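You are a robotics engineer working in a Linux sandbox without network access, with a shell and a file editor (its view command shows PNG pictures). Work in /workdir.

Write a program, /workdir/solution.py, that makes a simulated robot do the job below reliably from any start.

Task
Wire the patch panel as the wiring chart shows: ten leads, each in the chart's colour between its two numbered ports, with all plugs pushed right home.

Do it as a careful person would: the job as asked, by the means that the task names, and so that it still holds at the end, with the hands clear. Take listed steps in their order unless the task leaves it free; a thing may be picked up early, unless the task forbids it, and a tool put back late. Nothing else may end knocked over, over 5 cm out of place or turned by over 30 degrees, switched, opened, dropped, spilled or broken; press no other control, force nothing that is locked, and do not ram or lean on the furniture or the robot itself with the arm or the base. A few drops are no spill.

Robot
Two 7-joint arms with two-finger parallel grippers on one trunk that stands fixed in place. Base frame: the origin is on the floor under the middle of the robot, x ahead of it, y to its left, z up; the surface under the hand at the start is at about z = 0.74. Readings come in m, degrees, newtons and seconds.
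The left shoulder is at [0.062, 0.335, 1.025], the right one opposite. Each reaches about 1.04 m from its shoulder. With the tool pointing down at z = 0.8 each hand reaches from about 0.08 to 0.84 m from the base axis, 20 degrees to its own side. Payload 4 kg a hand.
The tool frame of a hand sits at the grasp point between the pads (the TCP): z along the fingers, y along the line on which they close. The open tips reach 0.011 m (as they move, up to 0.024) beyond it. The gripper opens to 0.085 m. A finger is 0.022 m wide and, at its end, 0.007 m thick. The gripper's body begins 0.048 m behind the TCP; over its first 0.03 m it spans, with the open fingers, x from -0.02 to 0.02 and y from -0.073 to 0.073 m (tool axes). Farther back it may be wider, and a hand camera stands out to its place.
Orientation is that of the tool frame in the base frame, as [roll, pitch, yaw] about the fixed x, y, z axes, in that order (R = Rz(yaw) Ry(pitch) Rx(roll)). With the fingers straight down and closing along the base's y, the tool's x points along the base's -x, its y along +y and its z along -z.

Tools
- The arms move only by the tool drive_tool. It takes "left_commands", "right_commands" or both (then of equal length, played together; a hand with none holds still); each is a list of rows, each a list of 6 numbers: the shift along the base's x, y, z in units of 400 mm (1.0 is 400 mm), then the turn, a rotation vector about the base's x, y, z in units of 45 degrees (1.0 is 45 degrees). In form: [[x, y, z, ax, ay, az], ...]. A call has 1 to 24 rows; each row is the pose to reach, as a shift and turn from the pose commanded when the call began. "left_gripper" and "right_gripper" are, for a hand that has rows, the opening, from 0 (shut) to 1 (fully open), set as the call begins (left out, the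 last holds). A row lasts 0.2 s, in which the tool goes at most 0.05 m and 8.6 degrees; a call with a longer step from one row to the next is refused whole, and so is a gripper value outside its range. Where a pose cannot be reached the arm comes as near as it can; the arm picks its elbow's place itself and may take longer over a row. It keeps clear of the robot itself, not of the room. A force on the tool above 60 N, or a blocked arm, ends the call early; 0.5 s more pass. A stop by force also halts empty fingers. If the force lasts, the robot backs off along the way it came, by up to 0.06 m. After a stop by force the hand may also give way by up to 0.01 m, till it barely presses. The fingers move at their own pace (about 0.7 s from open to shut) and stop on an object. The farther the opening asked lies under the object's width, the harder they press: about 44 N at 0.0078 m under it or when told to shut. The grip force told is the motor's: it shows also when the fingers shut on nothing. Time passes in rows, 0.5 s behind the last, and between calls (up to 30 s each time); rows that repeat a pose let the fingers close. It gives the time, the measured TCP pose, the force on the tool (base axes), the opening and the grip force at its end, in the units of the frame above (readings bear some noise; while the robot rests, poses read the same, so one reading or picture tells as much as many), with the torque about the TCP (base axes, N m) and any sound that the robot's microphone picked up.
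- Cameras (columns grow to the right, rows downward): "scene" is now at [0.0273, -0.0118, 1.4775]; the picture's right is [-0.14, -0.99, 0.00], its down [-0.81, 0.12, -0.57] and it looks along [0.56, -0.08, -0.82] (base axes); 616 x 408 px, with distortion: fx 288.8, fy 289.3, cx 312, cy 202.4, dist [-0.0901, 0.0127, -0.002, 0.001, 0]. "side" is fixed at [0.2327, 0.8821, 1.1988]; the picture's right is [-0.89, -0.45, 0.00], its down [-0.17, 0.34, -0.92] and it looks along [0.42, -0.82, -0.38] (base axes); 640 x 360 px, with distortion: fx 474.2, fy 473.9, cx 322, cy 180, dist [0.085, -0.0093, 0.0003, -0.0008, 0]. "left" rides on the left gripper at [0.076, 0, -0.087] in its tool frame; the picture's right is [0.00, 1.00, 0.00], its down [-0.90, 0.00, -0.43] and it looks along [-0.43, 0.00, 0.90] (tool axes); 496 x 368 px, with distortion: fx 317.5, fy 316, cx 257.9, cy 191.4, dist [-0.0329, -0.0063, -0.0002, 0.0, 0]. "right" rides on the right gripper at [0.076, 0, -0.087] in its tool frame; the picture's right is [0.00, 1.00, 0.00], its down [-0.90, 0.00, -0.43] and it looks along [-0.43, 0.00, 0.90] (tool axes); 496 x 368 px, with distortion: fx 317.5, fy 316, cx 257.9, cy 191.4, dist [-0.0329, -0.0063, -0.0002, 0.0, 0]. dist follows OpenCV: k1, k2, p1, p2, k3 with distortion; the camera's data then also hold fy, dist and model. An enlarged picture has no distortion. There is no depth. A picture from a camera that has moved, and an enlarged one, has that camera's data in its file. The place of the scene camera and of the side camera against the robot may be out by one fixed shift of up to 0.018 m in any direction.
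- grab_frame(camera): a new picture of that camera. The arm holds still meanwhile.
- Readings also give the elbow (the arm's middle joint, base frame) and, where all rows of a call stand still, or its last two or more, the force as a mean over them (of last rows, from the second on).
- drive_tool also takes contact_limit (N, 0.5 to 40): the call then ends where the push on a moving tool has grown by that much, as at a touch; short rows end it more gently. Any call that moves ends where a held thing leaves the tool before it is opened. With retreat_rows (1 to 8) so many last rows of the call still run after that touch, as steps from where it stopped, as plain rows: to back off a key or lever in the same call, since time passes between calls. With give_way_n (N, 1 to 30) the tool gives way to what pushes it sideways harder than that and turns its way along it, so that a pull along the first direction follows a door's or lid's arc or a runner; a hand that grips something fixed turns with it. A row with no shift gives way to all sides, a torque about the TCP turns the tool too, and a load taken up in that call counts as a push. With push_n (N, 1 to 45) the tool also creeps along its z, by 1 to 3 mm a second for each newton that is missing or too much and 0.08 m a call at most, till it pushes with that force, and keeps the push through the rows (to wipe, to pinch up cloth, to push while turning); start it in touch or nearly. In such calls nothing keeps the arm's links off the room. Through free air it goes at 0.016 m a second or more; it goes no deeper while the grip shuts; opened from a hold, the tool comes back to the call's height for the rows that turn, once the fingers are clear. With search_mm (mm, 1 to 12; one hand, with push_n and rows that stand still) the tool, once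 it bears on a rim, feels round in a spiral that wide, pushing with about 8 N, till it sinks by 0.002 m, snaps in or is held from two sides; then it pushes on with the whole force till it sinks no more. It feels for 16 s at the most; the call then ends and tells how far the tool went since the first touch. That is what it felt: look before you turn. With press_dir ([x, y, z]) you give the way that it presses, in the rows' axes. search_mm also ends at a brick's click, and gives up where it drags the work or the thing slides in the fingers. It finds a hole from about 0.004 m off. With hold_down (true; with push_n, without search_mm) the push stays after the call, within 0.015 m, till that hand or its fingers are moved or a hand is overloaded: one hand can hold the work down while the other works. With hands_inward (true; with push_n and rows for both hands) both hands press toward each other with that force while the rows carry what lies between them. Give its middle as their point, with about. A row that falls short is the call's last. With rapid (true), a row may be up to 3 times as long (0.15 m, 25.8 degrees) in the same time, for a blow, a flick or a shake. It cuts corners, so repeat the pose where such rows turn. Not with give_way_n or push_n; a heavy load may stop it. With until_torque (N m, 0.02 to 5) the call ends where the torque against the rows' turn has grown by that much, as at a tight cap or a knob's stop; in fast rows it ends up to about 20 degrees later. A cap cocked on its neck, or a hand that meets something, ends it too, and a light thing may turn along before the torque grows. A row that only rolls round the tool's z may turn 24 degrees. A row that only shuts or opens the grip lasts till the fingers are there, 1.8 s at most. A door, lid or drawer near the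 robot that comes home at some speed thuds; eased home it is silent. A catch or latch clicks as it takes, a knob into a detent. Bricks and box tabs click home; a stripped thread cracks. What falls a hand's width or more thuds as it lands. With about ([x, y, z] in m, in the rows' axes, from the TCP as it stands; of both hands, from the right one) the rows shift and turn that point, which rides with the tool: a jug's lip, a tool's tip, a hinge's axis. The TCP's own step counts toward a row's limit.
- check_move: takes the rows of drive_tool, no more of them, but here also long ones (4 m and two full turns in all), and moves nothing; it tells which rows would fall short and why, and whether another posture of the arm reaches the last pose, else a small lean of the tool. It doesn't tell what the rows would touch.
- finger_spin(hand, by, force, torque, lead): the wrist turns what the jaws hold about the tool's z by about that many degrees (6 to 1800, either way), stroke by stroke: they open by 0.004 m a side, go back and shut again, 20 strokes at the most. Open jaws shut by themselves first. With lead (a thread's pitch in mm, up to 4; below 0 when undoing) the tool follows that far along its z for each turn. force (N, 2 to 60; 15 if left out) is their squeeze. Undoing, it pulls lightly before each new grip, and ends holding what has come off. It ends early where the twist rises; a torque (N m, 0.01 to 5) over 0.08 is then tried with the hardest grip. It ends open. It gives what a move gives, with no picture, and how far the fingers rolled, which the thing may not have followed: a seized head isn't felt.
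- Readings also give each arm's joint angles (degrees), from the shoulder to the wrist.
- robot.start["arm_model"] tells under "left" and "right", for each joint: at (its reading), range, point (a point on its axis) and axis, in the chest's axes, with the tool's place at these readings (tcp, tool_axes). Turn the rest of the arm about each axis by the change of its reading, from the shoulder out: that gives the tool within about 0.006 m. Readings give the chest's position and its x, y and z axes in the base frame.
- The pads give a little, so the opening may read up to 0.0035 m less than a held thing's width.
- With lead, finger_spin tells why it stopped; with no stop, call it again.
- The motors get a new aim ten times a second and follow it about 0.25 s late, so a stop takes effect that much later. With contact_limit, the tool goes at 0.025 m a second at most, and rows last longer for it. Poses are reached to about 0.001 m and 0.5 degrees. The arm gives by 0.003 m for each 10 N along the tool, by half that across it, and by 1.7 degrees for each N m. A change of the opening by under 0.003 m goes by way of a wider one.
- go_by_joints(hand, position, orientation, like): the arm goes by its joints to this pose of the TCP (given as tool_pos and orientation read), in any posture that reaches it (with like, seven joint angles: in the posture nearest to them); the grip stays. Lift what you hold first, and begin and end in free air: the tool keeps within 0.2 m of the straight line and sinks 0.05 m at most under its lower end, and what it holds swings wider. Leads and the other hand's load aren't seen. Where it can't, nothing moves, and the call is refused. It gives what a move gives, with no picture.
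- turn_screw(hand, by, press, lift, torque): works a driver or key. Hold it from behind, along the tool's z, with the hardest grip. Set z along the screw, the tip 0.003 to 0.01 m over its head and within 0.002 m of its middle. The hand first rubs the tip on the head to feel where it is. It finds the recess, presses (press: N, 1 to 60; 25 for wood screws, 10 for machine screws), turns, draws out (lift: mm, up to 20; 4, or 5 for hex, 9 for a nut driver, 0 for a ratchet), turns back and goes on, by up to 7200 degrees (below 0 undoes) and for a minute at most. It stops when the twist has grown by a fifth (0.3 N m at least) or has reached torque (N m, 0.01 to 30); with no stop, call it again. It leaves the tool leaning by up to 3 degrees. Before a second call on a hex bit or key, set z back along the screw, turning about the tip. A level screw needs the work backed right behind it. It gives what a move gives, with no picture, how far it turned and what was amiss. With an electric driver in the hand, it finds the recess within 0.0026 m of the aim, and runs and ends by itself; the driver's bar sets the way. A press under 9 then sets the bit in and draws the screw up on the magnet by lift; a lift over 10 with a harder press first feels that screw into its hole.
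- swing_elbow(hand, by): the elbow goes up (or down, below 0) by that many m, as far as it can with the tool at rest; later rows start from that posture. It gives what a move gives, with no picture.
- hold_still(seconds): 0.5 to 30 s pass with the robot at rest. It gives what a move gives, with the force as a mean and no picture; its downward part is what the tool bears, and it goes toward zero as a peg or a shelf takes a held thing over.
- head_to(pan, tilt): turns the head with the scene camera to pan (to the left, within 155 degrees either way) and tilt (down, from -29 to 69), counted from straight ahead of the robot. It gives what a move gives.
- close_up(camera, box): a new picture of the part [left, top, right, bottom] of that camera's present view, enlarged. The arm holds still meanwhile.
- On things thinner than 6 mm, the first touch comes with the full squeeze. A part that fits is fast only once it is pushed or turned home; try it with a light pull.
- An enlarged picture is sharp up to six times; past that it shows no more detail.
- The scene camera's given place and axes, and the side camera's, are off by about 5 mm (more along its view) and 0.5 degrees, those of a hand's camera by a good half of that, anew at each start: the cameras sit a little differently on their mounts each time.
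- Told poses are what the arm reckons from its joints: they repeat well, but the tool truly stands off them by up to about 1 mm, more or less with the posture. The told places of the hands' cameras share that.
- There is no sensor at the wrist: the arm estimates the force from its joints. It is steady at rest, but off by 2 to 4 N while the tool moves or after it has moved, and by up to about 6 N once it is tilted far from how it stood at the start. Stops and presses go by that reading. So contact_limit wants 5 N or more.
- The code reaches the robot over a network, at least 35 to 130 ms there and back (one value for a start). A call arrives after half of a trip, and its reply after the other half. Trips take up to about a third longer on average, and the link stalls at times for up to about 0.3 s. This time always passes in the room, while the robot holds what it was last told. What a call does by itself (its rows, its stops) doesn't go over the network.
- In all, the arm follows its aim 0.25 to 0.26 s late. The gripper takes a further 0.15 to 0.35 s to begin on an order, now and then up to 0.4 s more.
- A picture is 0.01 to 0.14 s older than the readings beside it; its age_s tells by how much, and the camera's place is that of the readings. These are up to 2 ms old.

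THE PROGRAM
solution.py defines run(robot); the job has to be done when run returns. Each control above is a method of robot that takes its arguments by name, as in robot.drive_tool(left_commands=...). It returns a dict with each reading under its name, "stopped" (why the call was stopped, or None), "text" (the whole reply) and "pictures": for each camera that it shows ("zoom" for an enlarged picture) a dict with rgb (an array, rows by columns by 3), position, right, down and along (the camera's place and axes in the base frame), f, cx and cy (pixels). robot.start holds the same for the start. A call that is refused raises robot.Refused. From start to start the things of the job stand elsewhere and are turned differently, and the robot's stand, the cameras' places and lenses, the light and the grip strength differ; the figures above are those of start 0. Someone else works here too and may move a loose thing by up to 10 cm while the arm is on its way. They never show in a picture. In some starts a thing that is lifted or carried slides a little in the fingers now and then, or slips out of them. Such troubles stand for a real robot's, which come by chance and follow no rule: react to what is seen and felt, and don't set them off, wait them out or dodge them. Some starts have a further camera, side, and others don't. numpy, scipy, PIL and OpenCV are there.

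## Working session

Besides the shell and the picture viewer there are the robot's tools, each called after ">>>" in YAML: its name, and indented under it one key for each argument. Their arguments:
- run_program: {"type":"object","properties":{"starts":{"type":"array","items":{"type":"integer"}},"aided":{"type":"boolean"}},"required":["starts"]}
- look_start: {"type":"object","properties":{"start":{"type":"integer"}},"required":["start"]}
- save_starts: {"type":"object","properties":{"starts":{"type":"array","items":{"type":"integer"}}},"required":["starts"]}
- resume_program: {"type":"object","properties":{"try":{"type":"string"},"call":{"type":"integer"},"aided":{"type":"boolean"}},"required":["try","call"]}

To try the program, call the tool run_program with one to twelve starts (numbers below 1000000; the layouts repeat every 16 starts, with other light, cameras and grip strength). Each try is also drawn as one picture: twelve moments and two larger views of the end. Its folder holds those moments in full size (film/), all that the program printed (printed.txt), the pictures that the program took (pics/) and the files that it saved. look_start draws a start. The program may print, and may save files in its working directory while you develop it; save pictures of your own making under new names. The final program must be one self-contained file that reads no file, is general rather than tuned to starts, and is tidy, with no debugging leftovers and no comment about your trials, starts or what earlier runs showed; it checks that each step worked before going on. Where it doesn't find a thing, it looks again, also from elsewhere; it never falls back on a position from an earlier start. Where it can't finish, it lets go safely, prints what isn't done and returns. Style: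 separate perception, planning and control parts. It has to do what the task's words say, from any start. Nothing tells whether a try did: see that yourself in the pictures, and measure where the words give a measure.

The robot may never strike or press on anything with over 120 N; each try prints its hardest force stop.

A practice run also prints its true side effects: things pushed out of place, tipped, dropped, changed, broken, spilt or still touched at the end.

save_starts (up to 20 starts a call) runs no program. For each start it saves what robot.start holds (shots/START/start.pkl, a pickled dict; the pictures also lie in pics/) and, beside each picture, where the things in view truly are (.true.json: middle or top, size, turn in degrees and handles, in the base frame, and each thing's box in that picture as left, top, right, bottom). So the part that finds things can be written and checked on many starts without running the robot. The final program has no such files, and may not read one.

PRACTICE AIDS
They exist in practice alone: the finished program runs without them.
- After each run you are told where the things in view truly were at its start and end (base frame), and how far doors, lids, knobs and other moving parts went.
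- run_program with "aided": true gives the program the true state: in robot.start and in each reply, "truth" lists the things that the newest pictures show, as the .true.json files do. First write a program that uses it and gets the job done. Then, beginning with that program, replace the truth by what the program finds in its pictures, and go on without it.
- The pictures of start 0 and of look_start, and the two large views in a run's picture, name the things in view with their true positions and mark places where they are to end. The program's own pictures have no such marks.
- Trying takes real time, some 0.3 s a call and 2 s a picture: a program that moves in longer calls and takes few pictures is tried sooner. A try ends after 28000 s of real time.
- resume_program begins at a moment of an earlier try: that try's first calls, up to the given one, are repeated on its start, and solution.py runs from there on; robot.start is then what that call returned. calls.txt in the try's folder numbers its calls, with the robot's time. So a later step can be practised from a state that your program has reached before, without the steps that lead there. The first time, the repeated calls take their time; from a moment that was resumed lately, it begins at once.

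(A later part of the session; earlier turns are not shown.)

```bash
cd /workdir; sed -n 1,300p src/p7_control.py
```

```text
# ======================================================================================
# Control
# ======================================================================================

class Setback(Exception):
    """A step has not worked."""


def close_up(robot, camera, pixel, size, zoom):
    half = size / zoom / 2
    middle = np.clip(pixel, half, size - half)
    return robot.close_up(camera=camera, box=[*(middle - half).tolist(), *(middle + half).tolist()])["pictures"]["zoom"]


class Arm:
    """One arm with its gripper and its camera."""

    def __init__(self, robot, hand):
        self.robot, self.hand, self.side = robot, hand, SIDES[hand]
        self.kinematics = Kinematics(robot.start, hand)
        self.reading = robot.start
        self.lens = View(robot.start["pictures"][hand])
        self.aim = self.pose      # the pose that the arm is told to hold: the next rows count from it
        self.trim = np.zeros(6)   # the correction of its camera's mounting
        self.panel = None         # the panel as this arm has measured it
        self.held = None          # the plug in its fingers, in the tool frame
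        self.snapped = False      # whether a plug has been heard to snap in

    def read(self, name):
        return self.reading[f"{self.hand}_{name}"]

    @property
    def pose(self):
        axes = Rotation.from_euler("xyz", self.read("orientation"), degrees=True).as_matrix()
        return np.array(self.read("tool_pos")), axes

    def reaches(self, *poses):
        return all(self.kinematics.posture(pose) is not None for pose in poses)

    def take_reply(self, reply, goal):
        """Takes in the reply to a move; True if it ended at its goal."""
        self.reading = reply
        self.snapped |= "snap" in str(reply.get("heard"))
        arrived = not reply["stopped"] and np.linalg.norm(self.pose[0] - goal[0]) < 0.003
        self.aim = goal if arrived else self.pose
        return arrived

    def check_stop(self):
        if self.reading["stopped"]:
            raise Setback(f"the {self.hand} arm was stopped ({self.reading['stopped'].split(';')[0]})")

    def drive(self, poses, opening=None, **options):
        """One call of the robot's drive through these poses; True if it ended at the last."""
        position, axes = self.aim
        rows = [[*(place - position) / 0.4, *Rotation.from_matrix(goal @ axes.T).as_rotvec(degrees=True) / 45.0]
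                for place, goal in poses]
        options[f"{self.hand}_commands"] = np.array(rows).tolist()
        if opening is not None:
            options[f"{self.hand}_gripper"] = opening / FULL_OPENING
        return self.take_reply(self.robot.drive_tool(**options), poses[-1])

    def move(self, *poses, opening=None, step=0.03, rest=1):
        """Moves through free air along straight lines."""
        rows = rows_through(self.aim, list(poses), step) + [poses[-1]] * rest
        for first in range(0, len(rows), 24):
            part = rows[first:first + 24]
            if not self.drive(part, opening):
                self.check_stop()
                self.drive(rows_through(self.aim, part[-1:], step)[:24])
                self.check_stop()
            if np.linalg.norm(self.pose[0] - part[-1][0]) > 0.012:
                raise Setback(f"the {self.hand} arm fell short of its aim")

    def swing(self, pose):
        """Moves by the joints into a posture with room to move on; False if the robot finds no way."""
        joints = self.kinematics.posture(pose)
        like = {} if joints is None else {"like": joints.tolist()}
        orientation = Rotation.from_matrix(pose[1]).as_euler("xyz", degrees=True).tolist()
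        try:
            reply = self.robot.go_by_joints(hand=self.hand, position=pose[0].tolist(), orientation=orientation, **like)
        except self.robot.Refused:
            return False
        self.take_reply(reply, pose)
        self.check_stop()
        return True

    def travel(self, pose):
        """Goes a long way, high above the work."""
        if not self.swing(pose):
            halfway = (self.aim[0] + pose[0]) / 2, tool_frame(180.0, 90.0)
            if not self.swing(halfway):
                self.move(halfway)
            if not self.swing(pose):
                self.move(pose)

    def rise(self, height):
        if self.aim[0][2] < height - 0.005:
            self.move(raised(self.aim, height - self.aim[0][2]), rest=0)

    def go(self, pose, opening=None):
        """Goes straight to a pose that is near, or else up, across and down."""
        joints = self.kinematics.posture(pose)
        if (joints is None or np.abs(joints - self.read("joint angles")).max() > 35.0
                or np.linalg.norm((pose[0] - self.aim[0])[:2]) > 0.11):
            height = TABLE_Z + PANEL_HEIGHT + 0.125
            self.rise(height)
            self.travel(raised(pose, max(0.0, height - pose[0][2])))
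        self.move(pose, opening=opening)

    def feel(self, pose, limit):
        """Moves slowly towards a pose until something resists; True if it did."""
        return not self.drive(rows_through(self.aim, [pose], 0.004)[:24], contact_limit=limit)

    def press(self, force, **options):
        """Pushes straight down with this force."""
        self.drive([self.aim] * 4, push_n=force, press_dir=[0.0, 0.0, -1.0], **options)
        self.aim = self.pose

    def holds_plug(self):
        return -0.0025 < self.read("width") - 2 * BODY_RADIUS < 0.0015 and self.read("grasp_force") > 10.0

    def close_on(self, held):
        self.drive([self.aim], 0.0)
        if not self.holds_plug():
            raise Setback("the fingers did not close on the plug alone")
        self.held = held

    def release(self, opening):
        self.held = None
        self.drive([self.aim], opening)

    def look(self, target=None, zoom=1.0):
        """A picture from the hand's camera, enlarged round a point if one is given."""
        if target is None:
            return View(self.robot.grab_frame(camera=self.hand)["pictures"][self.hand], self.trim)
        position, axes = self.pose
        x, y, z = (target - position - axes @ CAMERA_PLACE) @ axes @ turn([0, 1, 0], -CAMERA_TILT)
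        pixel = self.lens.middle + self.lens.focal * [y / z, -x / z]
        return View(close_up(self.robot, self.hand, pixel, self.lens.size, zoom), self.trim)


@dataclass
class Seat:
    """A plug in its socket: its colour, the hand's pose as it pushed, and what is known of the push."""
    colour: str
    pose: tuple
    pushes: int = 0
    snapped: bool = False
    home: bool = False


class Job:
    """The wiring, step by step."""

    # Where a loose plug is looked for: ahead of and outward from the panel's middle, and the camera's distance.
    ZONES = {"side": (-0.09, 0.36, 0.40), "front": (-0.13, 0.06, 0.34), "panel": (-0.03, 0.06, 0.34),
             "back": (0.08, 0.38, 0.36)}

    def __init__(self, robot):
        self.robot = robot
        self.troubles = (Setback, robot.Refused)
        self.arms = {hand: Arm(robot, hand) for hand in SIDES}
        self.links = []
        self.seats = {}      # the filled sockets, by row and port
        self.tried = []      # where plugs were tried for the present link
        self.zone = "side"   # where its lead is most likely to be

    def other(self, arm):
        return next(other for other in self.arms.values() if other is not arm)

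    def usable(self, arm, *poses):
        return arm.reaches(*poses) and all(clearance(pose, arm.panel, self.seats) > 0.0 for pose in poses)

    def park(self, arm):
        arm.go((np.array([0.40, 0.5 * arm.side, 1.08]), tool_frame(180.0, 115.0)))

    def stand_aside(self, arm):
        """Keeps an idle arm on its own side, out of the other's way."""
        if arm.panel.local(arm.pose[0])[1] * arm.side < 0.3 or arm.pose[0][2] < arm.panel.centre[2] + 0.1:
            ahead, outward, distance = self.ZONES["side"]
            pose = self.outlook(arm, arm.panel.point(ahead, outward * arm.side, -PANEL_HEIGHT), distance)
            self.park(arm) if pose is None else arm.go(pose)

    # ---- getting to know the bench --------------------------------------------------

    def survey(self):
        """Finds the panel and reads the chart with the head's camera."""
        panel = None
        for pan, tilt in ((5.0, 50.0), (0.0, 42.0), (18.0, 52.0), (-15.0, 52.0), (5.0, 60.0)):
            self.robot.head_to(pan=pan, tilt=tilt)
            scene = View(self.robot.grab_frame(camera="scene")["pictures"]["scene"])
            panel = find_panel(scene, (0.56, 0.05), (0.22, 0.35), 0.002)
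            for zoom in (2.5, 2.0) if panel else ():
                picture = close_up(self.robot, "scene", scene.project(chart_plane(panel)[0]), scene.size, zoom)
                self.links = read_chart(View(picture), panel) or []
                if self.links:
                    return panel
        raise Setback("the chart could not be read" if panel else "the panel was not found")

    def calibrate(self, arm, rough):
        """Measures the panel and the hand camera's mounting from three sides."""
        for distance in (0.33, 0.37, 0.30):
            arm.go(viewpoint(rough.point(0.0, 0.02 * arm.side), rough.yaw + 180.0, 115.0, distance))
            first = arm.look()
            panel = find_panel(first, rough.centre, (0.06, 0.06), 0.0015)
            if panel is None:
                continue
            pictures = [first.picture]
            panel, trim, _ = calibrate(pictures, panel, np.zeros(6))
            for left, pitch in ((0.09, 105.0), (0.13, 150.0)):
                pose = panel.point(-0.015, left * arm.side, 0.085), tool_frame(panel.yaw + 95.0 * arm.side, pitch)
                arm.go(pose) if len(pictures) == 1 else arm.move(pose)
                pictures.append(arm.look().picture)
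            for _ in range(2):
                panel, trim, counts = calibrate(pictures, panel, trim)
            if min(counts) >= 6:
                arm.panel, arm.trim = panel, trim
                return
        raise Setback(f"the {arm.hand} camera did not see the sockets")

    def prepare(self):
        for arm in self.arms.values():
            arm.rise(1.08)
            self.park(arm)
        rough = self.survey()
        for arm in self.arms.values():
            self.calibrate(arm, rough)
            self.stand_aside(arm)

    # ---- finding plugs --------------------------------------------------------------

    def viewpoints(self, arm, target, azimuth, distance, asides, pitches):
        """The first set of viewpoints for a target that the arm can take; None if there is none."""
        options = ([viewpoint(target, azimuth, pitch, distance + further, aside) for aside in asides]
                   for further in (0.0, 0.04, 0.08) for pitch in pitches)
        return next((poses for poses in options if self.usable(arm, *poses)), None)

    def outlook(self, arm, target, distance, azimuth=180.0):
        poses = self.viewpoints(arm, target, arm.panel.yaw + azimuth, distance, [0.0], (100.0, 90.0, 80.0, 70.0))
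        return poses and poses[0]

    def candidates(self, arm, colour, ahead, left, distance, azimuth=180.0):
        """What looks like unplugged plugs of this colour round a place, and the map that shows them."""
        target = arm.panel.point(ahead, left, -PANEL_HEIGHT)
        pose = self.outlook(arm, target, distance, azimuth)
        if pose is None:
            return [], None
        arm.go(pose, PICK_OPENING)
        table = TableMap(arm.look(), arm.panel, target, (distance * 1.1, distance * 1.4), arm.panel.covers(target))
        taken = [arm.panel.socket(*place) for place, seat in self.seats.items() if seat.colour == colour]
        return [plug for plug in table.plugs(colour)
                if all(np.linalg.norm(plug.centre - socket) > 0.02 for socket in taken)], table

    def inspect(self, arm, guess):
        """Measures a plug from close by; returns it with the views, or None if there is no plug to take."""
        azimuth = guess.azimuth + (0.0 if abs(wrapped(guess.azimuth - 180.0)) < 110.0 else 180.0)
        pitches = (90.0, 80.0, 100.0, 70.0, 112.0, 125.0)
        poses = (self.viewpoints(arm, guess.centre, azimuth, 0.19, (0.03, -0.03), pitches)
                 or self.viewpoints(arm, guess.centre, 180.0, 0.19, (0.03, -0.03), pitches))
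        if poses is None:
            return None
        arm.go(poses[0])
        first = arm.look(guess.centre, 2.0)
        guess = nearest_plug(first, arm.panel, guess)
        if guess is None:
            return None
        arm.move(poses[1])
        views = first, arm.look(guess.centre, 2.5)
        plug = measure_lying_plug(views, guess, arm.panel)
        return (plug, views) if plug.score > 0.55 and abs(plug.pitch) < 70.0 else None

    def tries_at(self, plug, radius=0.012):
        return sum(np.linalg.norm(plug.centre - place) < radius for place in self.tried)

    def awkwardness(self, arm, plug, table):
        crowding = table.at(table.clutter, plugging_grasp(plug).footprint(), 0.0).mean()
        wrist_turn = abs(wrapped(plug.azimuth - 160.0 * arm.side)) / 180.0
        return 0.4 * self.tries_at(plug, 0.03) + 0.7 * wrist_turn + crowding - plug.score

    def find_loose_plug(self, arm, colour):
        """Looks in the likeliest zone, then everywhere else.

        Returns the arm that found a plug, the plug, its views and the map round it."""
        other = self.other(arm)
        places = [(arm, "side"), (arm, "front"), (other, "side"), (other, "front"),
                  (arm, "panel"), (other, "panel"), (arm, "back"), (other, "back")]
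        places.sort(key=lambda place: place != (arm, self.zone))
        for looker, zone in places + places:
            self.stand_aside(self.other(looker))
            ahead, outward, distance = self.ZONES[zone]
            for _ in range(3):
                plugs, table = self.candidates(looker, colour, ahead, outward * looker.side, distance)
                plugs = [plug for plug in plugs if self.tries_at(plug) < 4]
                if not plugs:
                    break
                guess = min(plugs, key=lambda plug: self.awkwardness(looker, plug, table))
                found = self.inspect(looker, guess)
                if found:
                    return looker, *found, table
                self.tried += [guess.centre] * 2
```

```bash
cd /workdir; sed -n 300,600p src/p7_control.py
```

```text
                self.tried += [guess.centre] * 2
        raise Setback(f"no loose {colour} lead was found")

    def find_free_end(self, arm, colour, anchor):
        """The free plug of the lead whose other plug is in the socket `anchor`, with its views."""
        left = arm.panel.local(anchor)[1]
        likeliest = arm.panel.point(-0.14, left + 0.03 * arm.side, -PANEL_HEIGHT)
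        for ahead, outward, distance, azimuth in ((-0.14, 0.03, 0.22, 145.0), (-0.14, 0.0, 0.34, 180.0),
                                                  (-0.04, 0.0, 0.24, 110.0), (-0.10, 0.15, 0.34, 180.0),
                                                  (-0.02, 0.0, 0.30, 180.0), (-0.11, -0.02, 0.26, 100.0)):
            place = np.clip(left + outward * arm.side, -0.2, 0.2) if ahead > -0.08 else left + outward * arm.side
            plugs, _ = self.candidates(arm, colour, ahead, place, distance, azimuth * arm.side)
            for guess in sorted(plugs, key=lambda plug: np.linalg.norm(plug.centre - likeliest) - 0.2 * plug.score)[:3]:
                found = np.linalg.norm(guess.centre - anchor) < CABLE_LENGTH + 0.04 and self.inspect(arm, guess)
                if found:
                    return found
        raise Setback("the lead's free plug was not found")

    # ---- taking and moving plugs ----------------------------------------------------

    def grip(self, arm, grasp):
        """Comes down on a lying plug and closes the fingers on it."""
        self.tried.append(grasp.plug.centre)
        arm.move(raised(grasp.pose, 0.04), raised(grasp.pose, 0.013), opening=PICK_OPENING)
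        if arm.feel(grasp.pose, 9.0) and arm.pose[0][2] > grasp.pose[0][2] + 0.0012:
            raise Setback("something lies under the fingers")
        arm.close_on(grasp.held)

    def put_down(self, arm, pose):
        arm.move(raised(pose, 0.008))
        arm.feel(pose, 8.0)
        arm.release(PICK_OPENING)
        arm.move(raised(arm.aim, 0.05), rest=0)

    def lift_path(self, arm, pose, held):
        return next((path for path in lift_paths(pose, held, arm.panel, arm.side) if arm.reaches(*path)), None)

    def handy_path(self, arm, pose, held, anchor):
        paths = handy_paths(pose, held, arm.panel, anchor, arm.side)
        return next((path for path in paths if arm.reaches(*path) and self.usable(arm, path[-1])), None)

    def lift(self, arm):
        path = self.lift_path(arm, arm.aim, arm.held)
        if path is None:
            raise Setback(f"the {arm.hand} arm cannot lift the lead from there")
        self.zone = "front"
        arm.move(*path, rest=0)

    def stage(self, arm):
        """Lays the held lead out in front of the panel."""
        self.lift(arm)
        path = staging_path(arm.held, arm.panel, arm.side)
        arm.travel(path[0])
        arm.move(path[0], rest=4)
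        arm.move(*path[1:-1], step=0.02, rest=0)
        self.put_down(arm, raised(path[-1], -0.003))

    def lay_handy(self, arm, anchor):
        """Lays the held end of a half-plugged lead where it is easy to take."""
        path = self.handy_path(arm, arm.aim, arm.held, anchor)
        if path is None:
            raise Setback(f"the {arm.hand} arm cannot lay the plug down")
        arm.move(*path[:-1], step=0.015, rest=0)
        self.put_down(arm, path[-1])

    def free_place(self, arm, grasp, table):
        """The pose that puts a gripped plug where it can be taken for inserting; None if there is none nearby."""
        plug = grasp.plug
        for place in shifted_plugs(plug):
            goal, pose = plugging_grasp(place), (grasp.pose[0] + place.centre - plug.centre, grasp.pose[1])
            patch = level_grid(place.centre, 0.06, 0.058, 0.002, place.azimuth).reshape(-1, 3)
            offsets = patch - plug.centre
            own = (np.abs(offsets @ heading(plug.azimuth + 90.0)) < 0.009) & (offsets @ plug.axis < 0.03)
            if (table.at(table.surface, patch, False).all() and table.at(table.clutter, patch[~own], 1.0).max() < 0.4
                    and self.usable(arm, goal.pose, pose)):
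                return pose
        return None

    def choose_grasp(self, arm, plug, views, can_carry):
        """The grasp for inserting if there is room for it, or else one for shifting the plug; and which it is."""
        def possible(grasp):
            return self.usable(arm, grasp.pose, raised(grasp.pose, 0.04)) and can_carry(grasp)

        grasp, tries = plugging_grasp(plug), self.tries_at(plug)
        crowded = obstructed(views, grasp)
        if not crowded and tries < 2 and possible(grasp):
            return grasp, True
        depth = 0.0017 + 0.0007 * (tries % 3) if crowded or tries else 0.0045
        for grasp in moving_grasps(plug, depth):
            if possible(grasp):
                return grasp, False
        self.tried += [plug.centre] * 2
        raise Setback(f"the {arm.hand} hand cannot get at the plug")

    def take_lead(self, arm, colour):
        """Grips a loose lead of this colour by one plug, first moving it if it lies badly or out of reach."""
        for _ in range(5):
            holder, plug, views, table = self.find_loose_plug(arm, colour)
            grasp, ready = self.choose_grasp(holder, plug, views,
                                             lambda grasp: self.lift_path(holder, grasp.pose, grasp.held))
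            shift = holder is arm and not ready and self.tries_at(plug) < 3 and not arm.panel.covers(plug.centre)
            nearby = self.free_place(arm, grasp, table) if shift else None
            self.grip(holder, grasp)
            if holder is arm and ready:
                return
            if nearby is None:
                self.stage(holder)
            else:
                arm.move(raised(grasp.pose, 0.02), raised(nearby, 0.02), step=0.015, rest=0)
                self.put_down(arm, nearby)
        raise Setback(f"the {colour} lead could not be taken")

    def take_free_end(self, arm, colour, anchor):
        """Grips the free plug of a half-plugged lead, first moving it if it lies badly."""
        for _ in range(4):
            plug, views = self.find_free_end(arm, colour, anchor)
            grasp, ready = self.choose_grasp(arm, plug, views,
                                             lambda grasp: self.handy_path(arm, grasp.pose, grasp.held, anchor))
            self.grip(arm, grasp)
            if ready:
                return
            self.lay_handy(arm, anchor)
        raise Setback("the lead's free plug could not be taken")

    # ---- plugging in ----------------------------------------------------------------

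    def check_hold(self, arm):
        """Measures where the plug now is in the fingers."""
        if not arm.holds_plug():
            raise Setback("the plug has left the fingers")
        held = measure_held_plug(arm.look(arm.held.moved(*arm.pose).centre, 4.0), arm.pose, arm.held)
        if held.score > 1.2:
            arm.held = held
        if held.score <= 1.2 or not insertable(held, arm.panel):
            raise Setback("the plug has slid too far in the fingers")

    def insert(self, arm, row, port):
        """Brings the held plug's pin into a socket, pushes and lets go."""
        def tip_at(point):
            return upright(arm.held, point, arm.panel, arm.side)

        socket = arm.panel.socket(row, port)
        waiting, *approach = entry_points(arm.panel, row, port, arm.side)
        for search in (4.0, 6.0, 8.0):
            arm.move(tip_at(waiting))
            self.check_hold(arm)
            arm.move(*map(tip_at, approach), step=0.015)
            arm.snapped = False
            if arm.feel(tip_at(socket - UP * 0.007), 9.0):
                arm.press(15.0, search_mm=search)
            if arm.holds_plug() and arm.held.moved(*arm.pose).tip[2] < socket[2] - 0.004:
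                note("entered", row, port, ((arm.held.moved(*arm.pose).tip - socket) * 1000).round(1))
                self.seats[row, port] = Seat(arm.held.colour, arm.pose)
                self.push(arm, self.seats[row, port])
                return
            arm.move(raised(arm.aim, 0.02), rest=0)
        raise Setback("the pin did not find the socket")

    def push(self, arm, seat):
        arm.held = None
        arm.press(26.0 + 3.0 * min(seat.pushes, 2))
        seat.pose, seat.pushes, seat.snapped = arm.pose, seat.pushes + 1, seat.snapped or arm.snapped
        arm.release(RELEASE_OPENING)

    def secure(self, arm, row, port):
        """Looks at a plug in its socket, and pushes it again with a fresh grip until it is right home.

        One that still stands proud may have a cable under it; it is drawn out and put in anew."""
        socket = arm.panel.socket(row, port)
        for attempt in range(5):
            seat = self.seats[row, port]
            arm.go(backed(seat.pose, 0.05, 0.015), RELEASE_OPENING)
            gap = seating_gap(arm.look(socket + UP * 0.015, 3.0), seat.colour, socket)
            if gap is None:
                arm.move(backed(seat.pose, 0.06, 0.04))
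                gap = seating_gap(arm.look(socket + UP * 0.015, 3.0), seat.colour, socket)
            if gap is None:
                del self.seats[row, port]
                raise Setback(f"the plug did not stay in {ROW_NAMES[row]} {port}")
            # A black plug is measured less exactly, so it must also have snapped and had a second push.
            seat.home = gap < 0.003 and seat.snapped and seat.pushes > 1 if seat.colour == "black" else gap < 0.0007
            if seat.home:
                return
            gap = max(gap, 0.0)
            pose = raised(seat.pose, socket[2] + gap + 0.005 - lowest_finger(seat.pose))
            arm.move(backed(pose, 0.03, 0.003), pose, step=0.015)
            arm.close_on(Plug(seat.colour, socket + UP * (gap + BODY_LENGTH / 2), -UP).seen_from(*arm.pose))
            arm.snapped = False
            if attempt == 2:
                del self.seats[row, port]
                arm.move(raised(arm.aim, 0.025), step=0.005)
                self.insert(arm, row, port)
            else:
                self.push(arm, seat)
        raise Setback(f"the plug in {ROW_NAMES[row]} {port} will not go home")

    # ---- whole links ----------------------------------------------------------------

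    def anchor(self, arm, link):
        """The socket that holds one end of the link's lead; None if both ends are loose."""
        rows = [row for row in (TESTER, FIXTURE) if (row, link.ports[row]) in self.seats]
        return arm.panel.socket(rows[0], link.ports[rows[0]]) if rows else None

    def bring_plug(self, arm, link, row):
        """Fetches the plug for one end of a link and carries it to the panel."""
        anchor = self.anchor(arm, link)
        if anchor is None:
            self.take_lead(arm, link.colour)
            self.stand_aside(self.other(arm))
            self.lift(arm)
            path = laying_path(arm.held, arm.panel, link.ports[row], arm.side)
            arm.travel(path[0])
            arm.move(*path[:3], rest=3)
            arm.move(*path[3:], step=0.02, rest=0)
        else:
            self.take_free_end(arm, link.colour, anchor)
            arm.move(*closing_path(arm.aim, arm.held, arm.panel, link.ports[row], arm.side), step=0.02, rest=0)

    def connect(self, arm, link):
        """Does what is left to do of a link. The first plug is looked at again once the second is in."""
        for row in (TESTER, FIXTURE):
            place = row, link.ports[row]
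            if place not in self.seats:
                self.bring_plug(arm, link, row)
                self.insert(arm, *place)
            if not self.seats[place].home:
                self.secure(arm, *place)
                if row == TESTER:
                    arm.move(backed(arm.aim, 0.04, 0.045), rest=0)
        self.secure(arm, TESTER, link.ports[TESTER])
        arm.move(backed(arm.aim, 0.04, 0.045), rest=0)

    def recover(self, arm, link):
        """Lays down what the hand still holds, opens the fingers and lifts them clear."""
        def loaded():
            return arm.held is not None and arm.read("width") > 0.002

        anchor = self.anchor(arm, link)
        with suppress(*self.troubles):
            if loaded():
                self.stage(arm) if anchor is None else self.lay_handy(arm, anchor)
        with suppress(*self.troubles):
            if loaded():
                arm.move(raised(arm.aim, min(0.0, arm.panel.ground_z(arm.aim[0]) + 0.05 - lowest_finger(arm.aim))))
        with suppress(*self.troubles):
            if arm.read("width") < 0.02 or arm.pose[0][2] < arm.panel.centre[2] + 0.1:
                arm.release(PICK_OPENING)
                arm.move(backed(arm.aim, 0.04, 0.02), rest=0)

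    def wire(self, arm, link):
        self.tried, self.zone = [], "side"
        for _ in range(8):
            try:
                self.connect(arm, link)
                return
            except self.troubles as trouble:
                print(f"{link}: {trouble}")
                for each in self.arms.values():
                    self.recover(each, link)

    def is_done(self, link):
        return all(place in self.seats and self.seats[place].home for place in enumerate(link.ports))

    def run(self):
        try:
            if not self.links:
                self.prepare()
        except self.troubles as trouble:
            print(f"Not done: nothing is wired, because {trouble}.")
        else:
            for hand, link in plan_order(self.links):
                if not self.is_done(link):
                    self.wire(self.arms[hand], link)
            missing = [link for link in self.links if not self.is_done(link)]
            print("\n".join(f"Not done: {link}." for link in missing) or "All ten leads are wired and pushed home.")
        for arm in self.arms.values():
            with suppress(*self.troubles):
                self.park(arm)


def run(robot):
    Job(robot).run()
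```

```bash
cd /workdir; cat dev/wrap.py dev/lib.py dev/sum.sh dev/ed.py dev/fits.py; ls runs; du -sh runs; df -h . | tail -1
```

```text
# ---------------- development wrapper (never part of the final file) ----------------
import os, pickle, json, time as _time, glob as _glob
np.set_printoptions(precision=4, suppress=True, linewidth=200)
_cfg = json.load(open('/workdir/dev/cfg.json'))
_log = open('log.txt', 'a', buffering=1)
_st = dict(n=0, t=0.0, pic=0, truth=None)
def note(*a): print(f"[{_st['n']} {_st['t']:.0f}s]", *a, file=_log)
_print = print
def print(*a, **k):
    _print(*a, **k)
    if 'file' not in k: note('PRINT', *a)
class _Proxy:
    def __init__(s, r): s._r = r; s.start = r.start; s.Refused = r.Refused
    def __getattr__(s, name):
        f = getattr(s._r, name)
        def call(**k):
            try: r = f(**k)
            except s.Refused as e:
                _st['n'] += _cfg.get('count_refused', 0); note('REFUSED', name, str(e)[:300]); raise
            _st['n'] += 1; _st['t'] = r.get('time', _st['t'])
            if r.get('truth'): _st['truth'] = r['truth']
            ex = {a: b for a, b in r.items() if not (a.startswith(('left_', 'right_')) or a in ('text', 'time', 'truth', 'pictures', 'chest position', 'chest axes', 'head pan, tilt') or 'joints allow' in a or a.startswith('stopped in') or b is None)}
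            h = k.get('hand') or ('left' if 'left_commands' in k else 'right' if 'right_commands' in k else None)
            if h:
                opt = {a: b for a, b in k.items() if a in ('contact_limit', 'search_mm', 'push_n', h + '_gripper')}
                note('  .', name[:5], h[0], r[h + '_tool_pos'], 'F', r[h + '_wrist_force'], 'w', r[h + '_width'], 'q', np.round(r[h + '_joint angles']).astype(int).tolist(), opt or '', str(ex or '').replace("the force on the tool changed by as much as was asked; the commanded pose now lies on the row's line, as far along as the tool got", 'LIMIT'))
            for p in (r.get('pictures') or {}).values(): p['n'] = _st['n']
            return r
        return call
def _pack(v):
    if isinstance(v, View):
        p = {k: x for k, x in v.picture.items() if k != 'rgb'}; p['png'] = cv2.imencode('.png', v.rgb)[1]
        return ('VIEW', p, v.origin, v.axes)
    if isinstance(v, (Plug, Panel, Grasp)): return (type(v).__name__, {k: _pack(x) for k, x in v.__dict__.items()})
    if isinstance(v, (list, tuple)): return [_pack(x) for x in v]
    return v
def _spy(name, show):
    f = globals()[name]
    def g(*a):
        t = _time.process_time(); r = f(*a)
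        pickle.dump(dict(args=_pack(a), out=_pack(r), truth=_st['truth']), open(f"{_st['n']:04d}_{name}.pkl", 'wb'))
        note(name, show(r, *a), f'cpu {_time.process_time() - t:.1f}'); return r
    globals()[name] = g
def _truth(p):
    c = [np.array(t['centre']) for t in _st['truth'] or [] if t['name'] == p.colour + ' plug']
    c = [x for x in c if np.linalg.norm(x - p.centre) < 0.015]
    return f'truth-est {(c[0] - p.centre - p.axis * 0.002) * 1000}' if c else ''
def _held(r, view, pose, e):
    n = np.cross([0, 1, 0], e.axis); d = (r.tip - e.tip) * 1000
    return f'{r.colour} score {r.score:.2f} dtip ax {d @ e.axis:.1f} n {d @ n:.1f} y {d[1]:.1f} rot {np.degrees(np.arcsin(r.axis @ n)):.1f} ' + _truth(r.moved(*pose))
_spy('measure_lying_plug', lambda r, *a: f'{r.colour} {r.centre} az {r.azimuth:.0f} pitch {r.pitch:.0f} low {(r.lowest() - a[2].table_z) * 1000:.1f} score {r.score:.2f} ' + _truth(r))
_spy('measure_held_plug', _held)
_spy('seating_gap', lambda r, v, c, s: f'{c} {None if r is None else round(r * 1000, 1)} ' + _truth(Plug(c, s + UP * 0.014, -UP)))
_ob = obstructed
def obstructed(v, g):
    r = _ob(v, g); note('obstructed', r); return r
_tm = TableMap.plugs
def _plugs(s, c):
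    r = _tm(s, c); note('plugs', c, [(p.centre[:2].round(3).tolist(), round(p.azimuth), round(p.score, 2)) for p in r]); return r
TableMap.plugs = _plugs
_wire = Job.wire
class _Done(BaseException): pass
def _wire2(s, arm, link):
    st = dict(links=[(l.colour, l.ports) for l in s.links], seats={k: v.__dict__ for k, v in s.seats.items()}, n=_st['n'],
              extra={k: v for k, v in s.__dict__.items() if k in ('head',)},
              arms={h: dict(k=a.kinematics.__dict__, lens=a.lens.picture, trim=a.trim, panel=(a.panel.centre, a.panel.yaw)) for h, a in s.arms.items()})
    pickle.dump(st, open(f"ck_{_st['n']:04d}.pkl", 'wb'))
    note('=== WIRE', arm.hand, link, 'checkpoint', _st['n'])
    if _st.get('count', 0) >= _cfg.get('links', 99): raise _Done()
    _st['count'] = _st.get('count', 0) + 1
    _wire(s, arm, link)
    if _cfg.get('scene'):
        sc = View(s.robot.grab_frame(camera='scene')['pictures']['scene'])
        close_up(s.robot, 'scene', sc.project(arm.panel.point(-0.02, 0, 0.02)), sc.size, 3.0)
Job.wire = _wire2
_cal = Job.calibrate
def _cal2(s, arm, rough):
    _cal(s, arm, rough); note('calibrated', arm.hand, arm.panel, arm.trim * 1000)
Job.calibrate = _cal2
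def run(robot):
    robot = _Proxy(robot)
    if _cfg.get('resume'):
        st = pickle.load(open(_cfg['resume'], 'rb')); _st['n'] = st['n']
        job = Job.__new__(Job); job.robot = robot; job.links = [Link(*l) for l in st['links']]; job.seats = {k: Seat(**v) for k, v in st['seats'].items()}; job.troubles = (Setback, robot.Refused); job.arms = {}
        job.__dict__.update(st.get('extra', {}))
        for h, d in st['arms'].items():
            a = Arm.__new__(Arm); a.robot, a.hand, a.side, a.reading, a.held, a.snapped = robot, h, SIDES[h], robot.start, None, False
            a.kinematics = Kinematics.__new__(Kinematics); a.kinematics.__dict__.update(d['k'])
            a.aim = a.pose if 'left_tool_pos' in robot.start else None; a.lens, a.trim, a.panel = View(d['lens']), d['trim'], Panel(*d['panel']); job.arms[h] = a
        if 'left_tool_pos' not in robot.start:
            r = robot.hold_still(seconds=0.5)
            for a in job.arms.values(): a.reading = r; a.aim = a.pose
    else:
        job = Job(robot)
    try: job.run()
    except _Done: pass
    _print('end', _st['t'], 'calls', _st['n'], 'filled', len(job.seats))
import sys,pickle,time,glob,os,json,numpy as np
for _f in sorted(glob.glob('/workdir/src/p[1-8]_*.py')): exec(compile(open(_f).read(),_f,'exec'))
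np.set_printoptions(precision=4,suppress=True,linewidth=200)
def L(f):
    p=pickle.load(open(f,'rb'))
    if isinstance(p,dict) and 'png' in p: p['rgb']=cv2.imdecode(p.pop('png'),1)
    return p
def draw(view,plug,im=None,col=(255,0,255)):
    im=view.rgb[...,::-1].copy() if im is None else im
    px=np.stack(np.meshgrid(np.arange(view.size[0]),np.arange(view.size[1])),-1).reshape(-1,2).astype(float)
    c=view.project(plug.centre); near=np.linalg.norm(px-c,axis=1)<0.04*view.scale_at(plug.centre)
    m=np.zeros(len(px),np.uint8); m[near]=plug_distance(view,px[near],plug)<0
    cv2.drawContours(im,cv2.findContours(m.reshape(im.shape[:2]),cv2.RETR_LIST,cv2.CHAIN_APPROX_NONE)[0],-1,col,1)
    cv2.circle(im,tuple(int(round(a)) for a in view.project(plug.tip)),2,col,-1); return im
def sheet(ims,cols,w=470,out='/workdir/viz/m.png',labels=None):
    o=[]
    for i,im in enumerate(ims):
        h=int(w*0.745); s=min(w/im.shape[1],h/im.shape[0])
        im=cv2.resize(im.astype(np.uint8),(int(im.shape[1]*s),int(im.shape[0]*s)),interpolation=cv2.INTER_AREA)
        c=np.zeros((h,w,3),np.uint8); c[:im.shape[0],:im.shape[1]]=im
        if labels: cv2.putText(c,str(labels[i]),(4,14),0,0.45,(255,0,255),1)
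        o.append(c)
    while len(o)%cols: o.append(np.zeros_like(o[0]))
    cv2.imwrite(out,np.vstack([np.hstack(o[i:i+cols]) for i in range(0,len(o),cols)]))
def unpack(v):
    if isinstance(v,tuple) and len(v) and isinstance(v[0],str):
        if v[0]=='VIEW':
            p=dict(v[1]); p['rgb']=cv2.imdecode(p.pop('png'),1); w=View(p); w.origin,w.axes=v[2],v[3]; return w
        return globals()[v[0]](**{k:unpack(x) for k,x in v[1].items()})
    if isinstance(v,list): return [unpack(x) for x in v]
    return v
def rec(f):
    d=pickle.load(open(f,'rb')); return unpack(d['args']),unpack(d['out']),d['truth']
#!/bin/bash
# compact view of a run's log
grep -v ' \. ' $1/log.txt | grep -v -e '\] plugs' -e 'obstructed False' -e "mean force" -e '\] miss' -e '\]  {}' | sed -e 's/measure_//' -e 's/_plug//' -e 's/ cpu.*//' -e 's/  */ /g' | cut -c1-${2:-150}
def sub(path, old, new, count=1):
    s=open(path).read(); assert s.count(old)>=1,(path,old[:60]); open(path,'w').write(s.replace(old,new,count))
def cut(path, start, end, new):
    s=open(path).read(); i=s.index(start); j=s.index(end,i) if end else len(s); open(path,'w').write(s[:i]+new+s[j:])
exec(open('/workdir/dev/lib.py').read())
cols=int(sys.argv[1]); ims=[];lab=[]
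for f in sys.argv[2:]:
    a,o,_=rec(f); n=f.split('/')[-2][3:]+' '+os.path.basename(f)[:4]
    if 'lying' in f:
        for v in a[0]: ims.append(draw(v,o)); lab.append(f'{n} {o.score:.2f} p{o.pitch:.0f}')
    elif 'held' in f:
        ims.append(draw(a[0],o.moved(*a[1]),draw(a[0],a[2].moved(*a[1]),col=(0,255,255)))); lab.append(f'{n} {o.score:.2f}')
    else: ims.append(draw(a[0],o)); lab.append(f'{n} {o.score:.2f}')
sheet(ims,cols,min(496,1900//cols),labels=lab)
002_start0
003_start0
004_start0
005_start0
006_start0
007_start0
008_start0
009_start0
010_start11
010_start12
010_start26
010_start3
011_start0
011_start3
012_start0
012_start11
012_start12
012_start3
013_start17
013_start18
013_start19
013_start20
013_start22
013_start28
013_start30
013_start42
959M	runs
/dev/vda        252G  2.4G   79G   3% /
```

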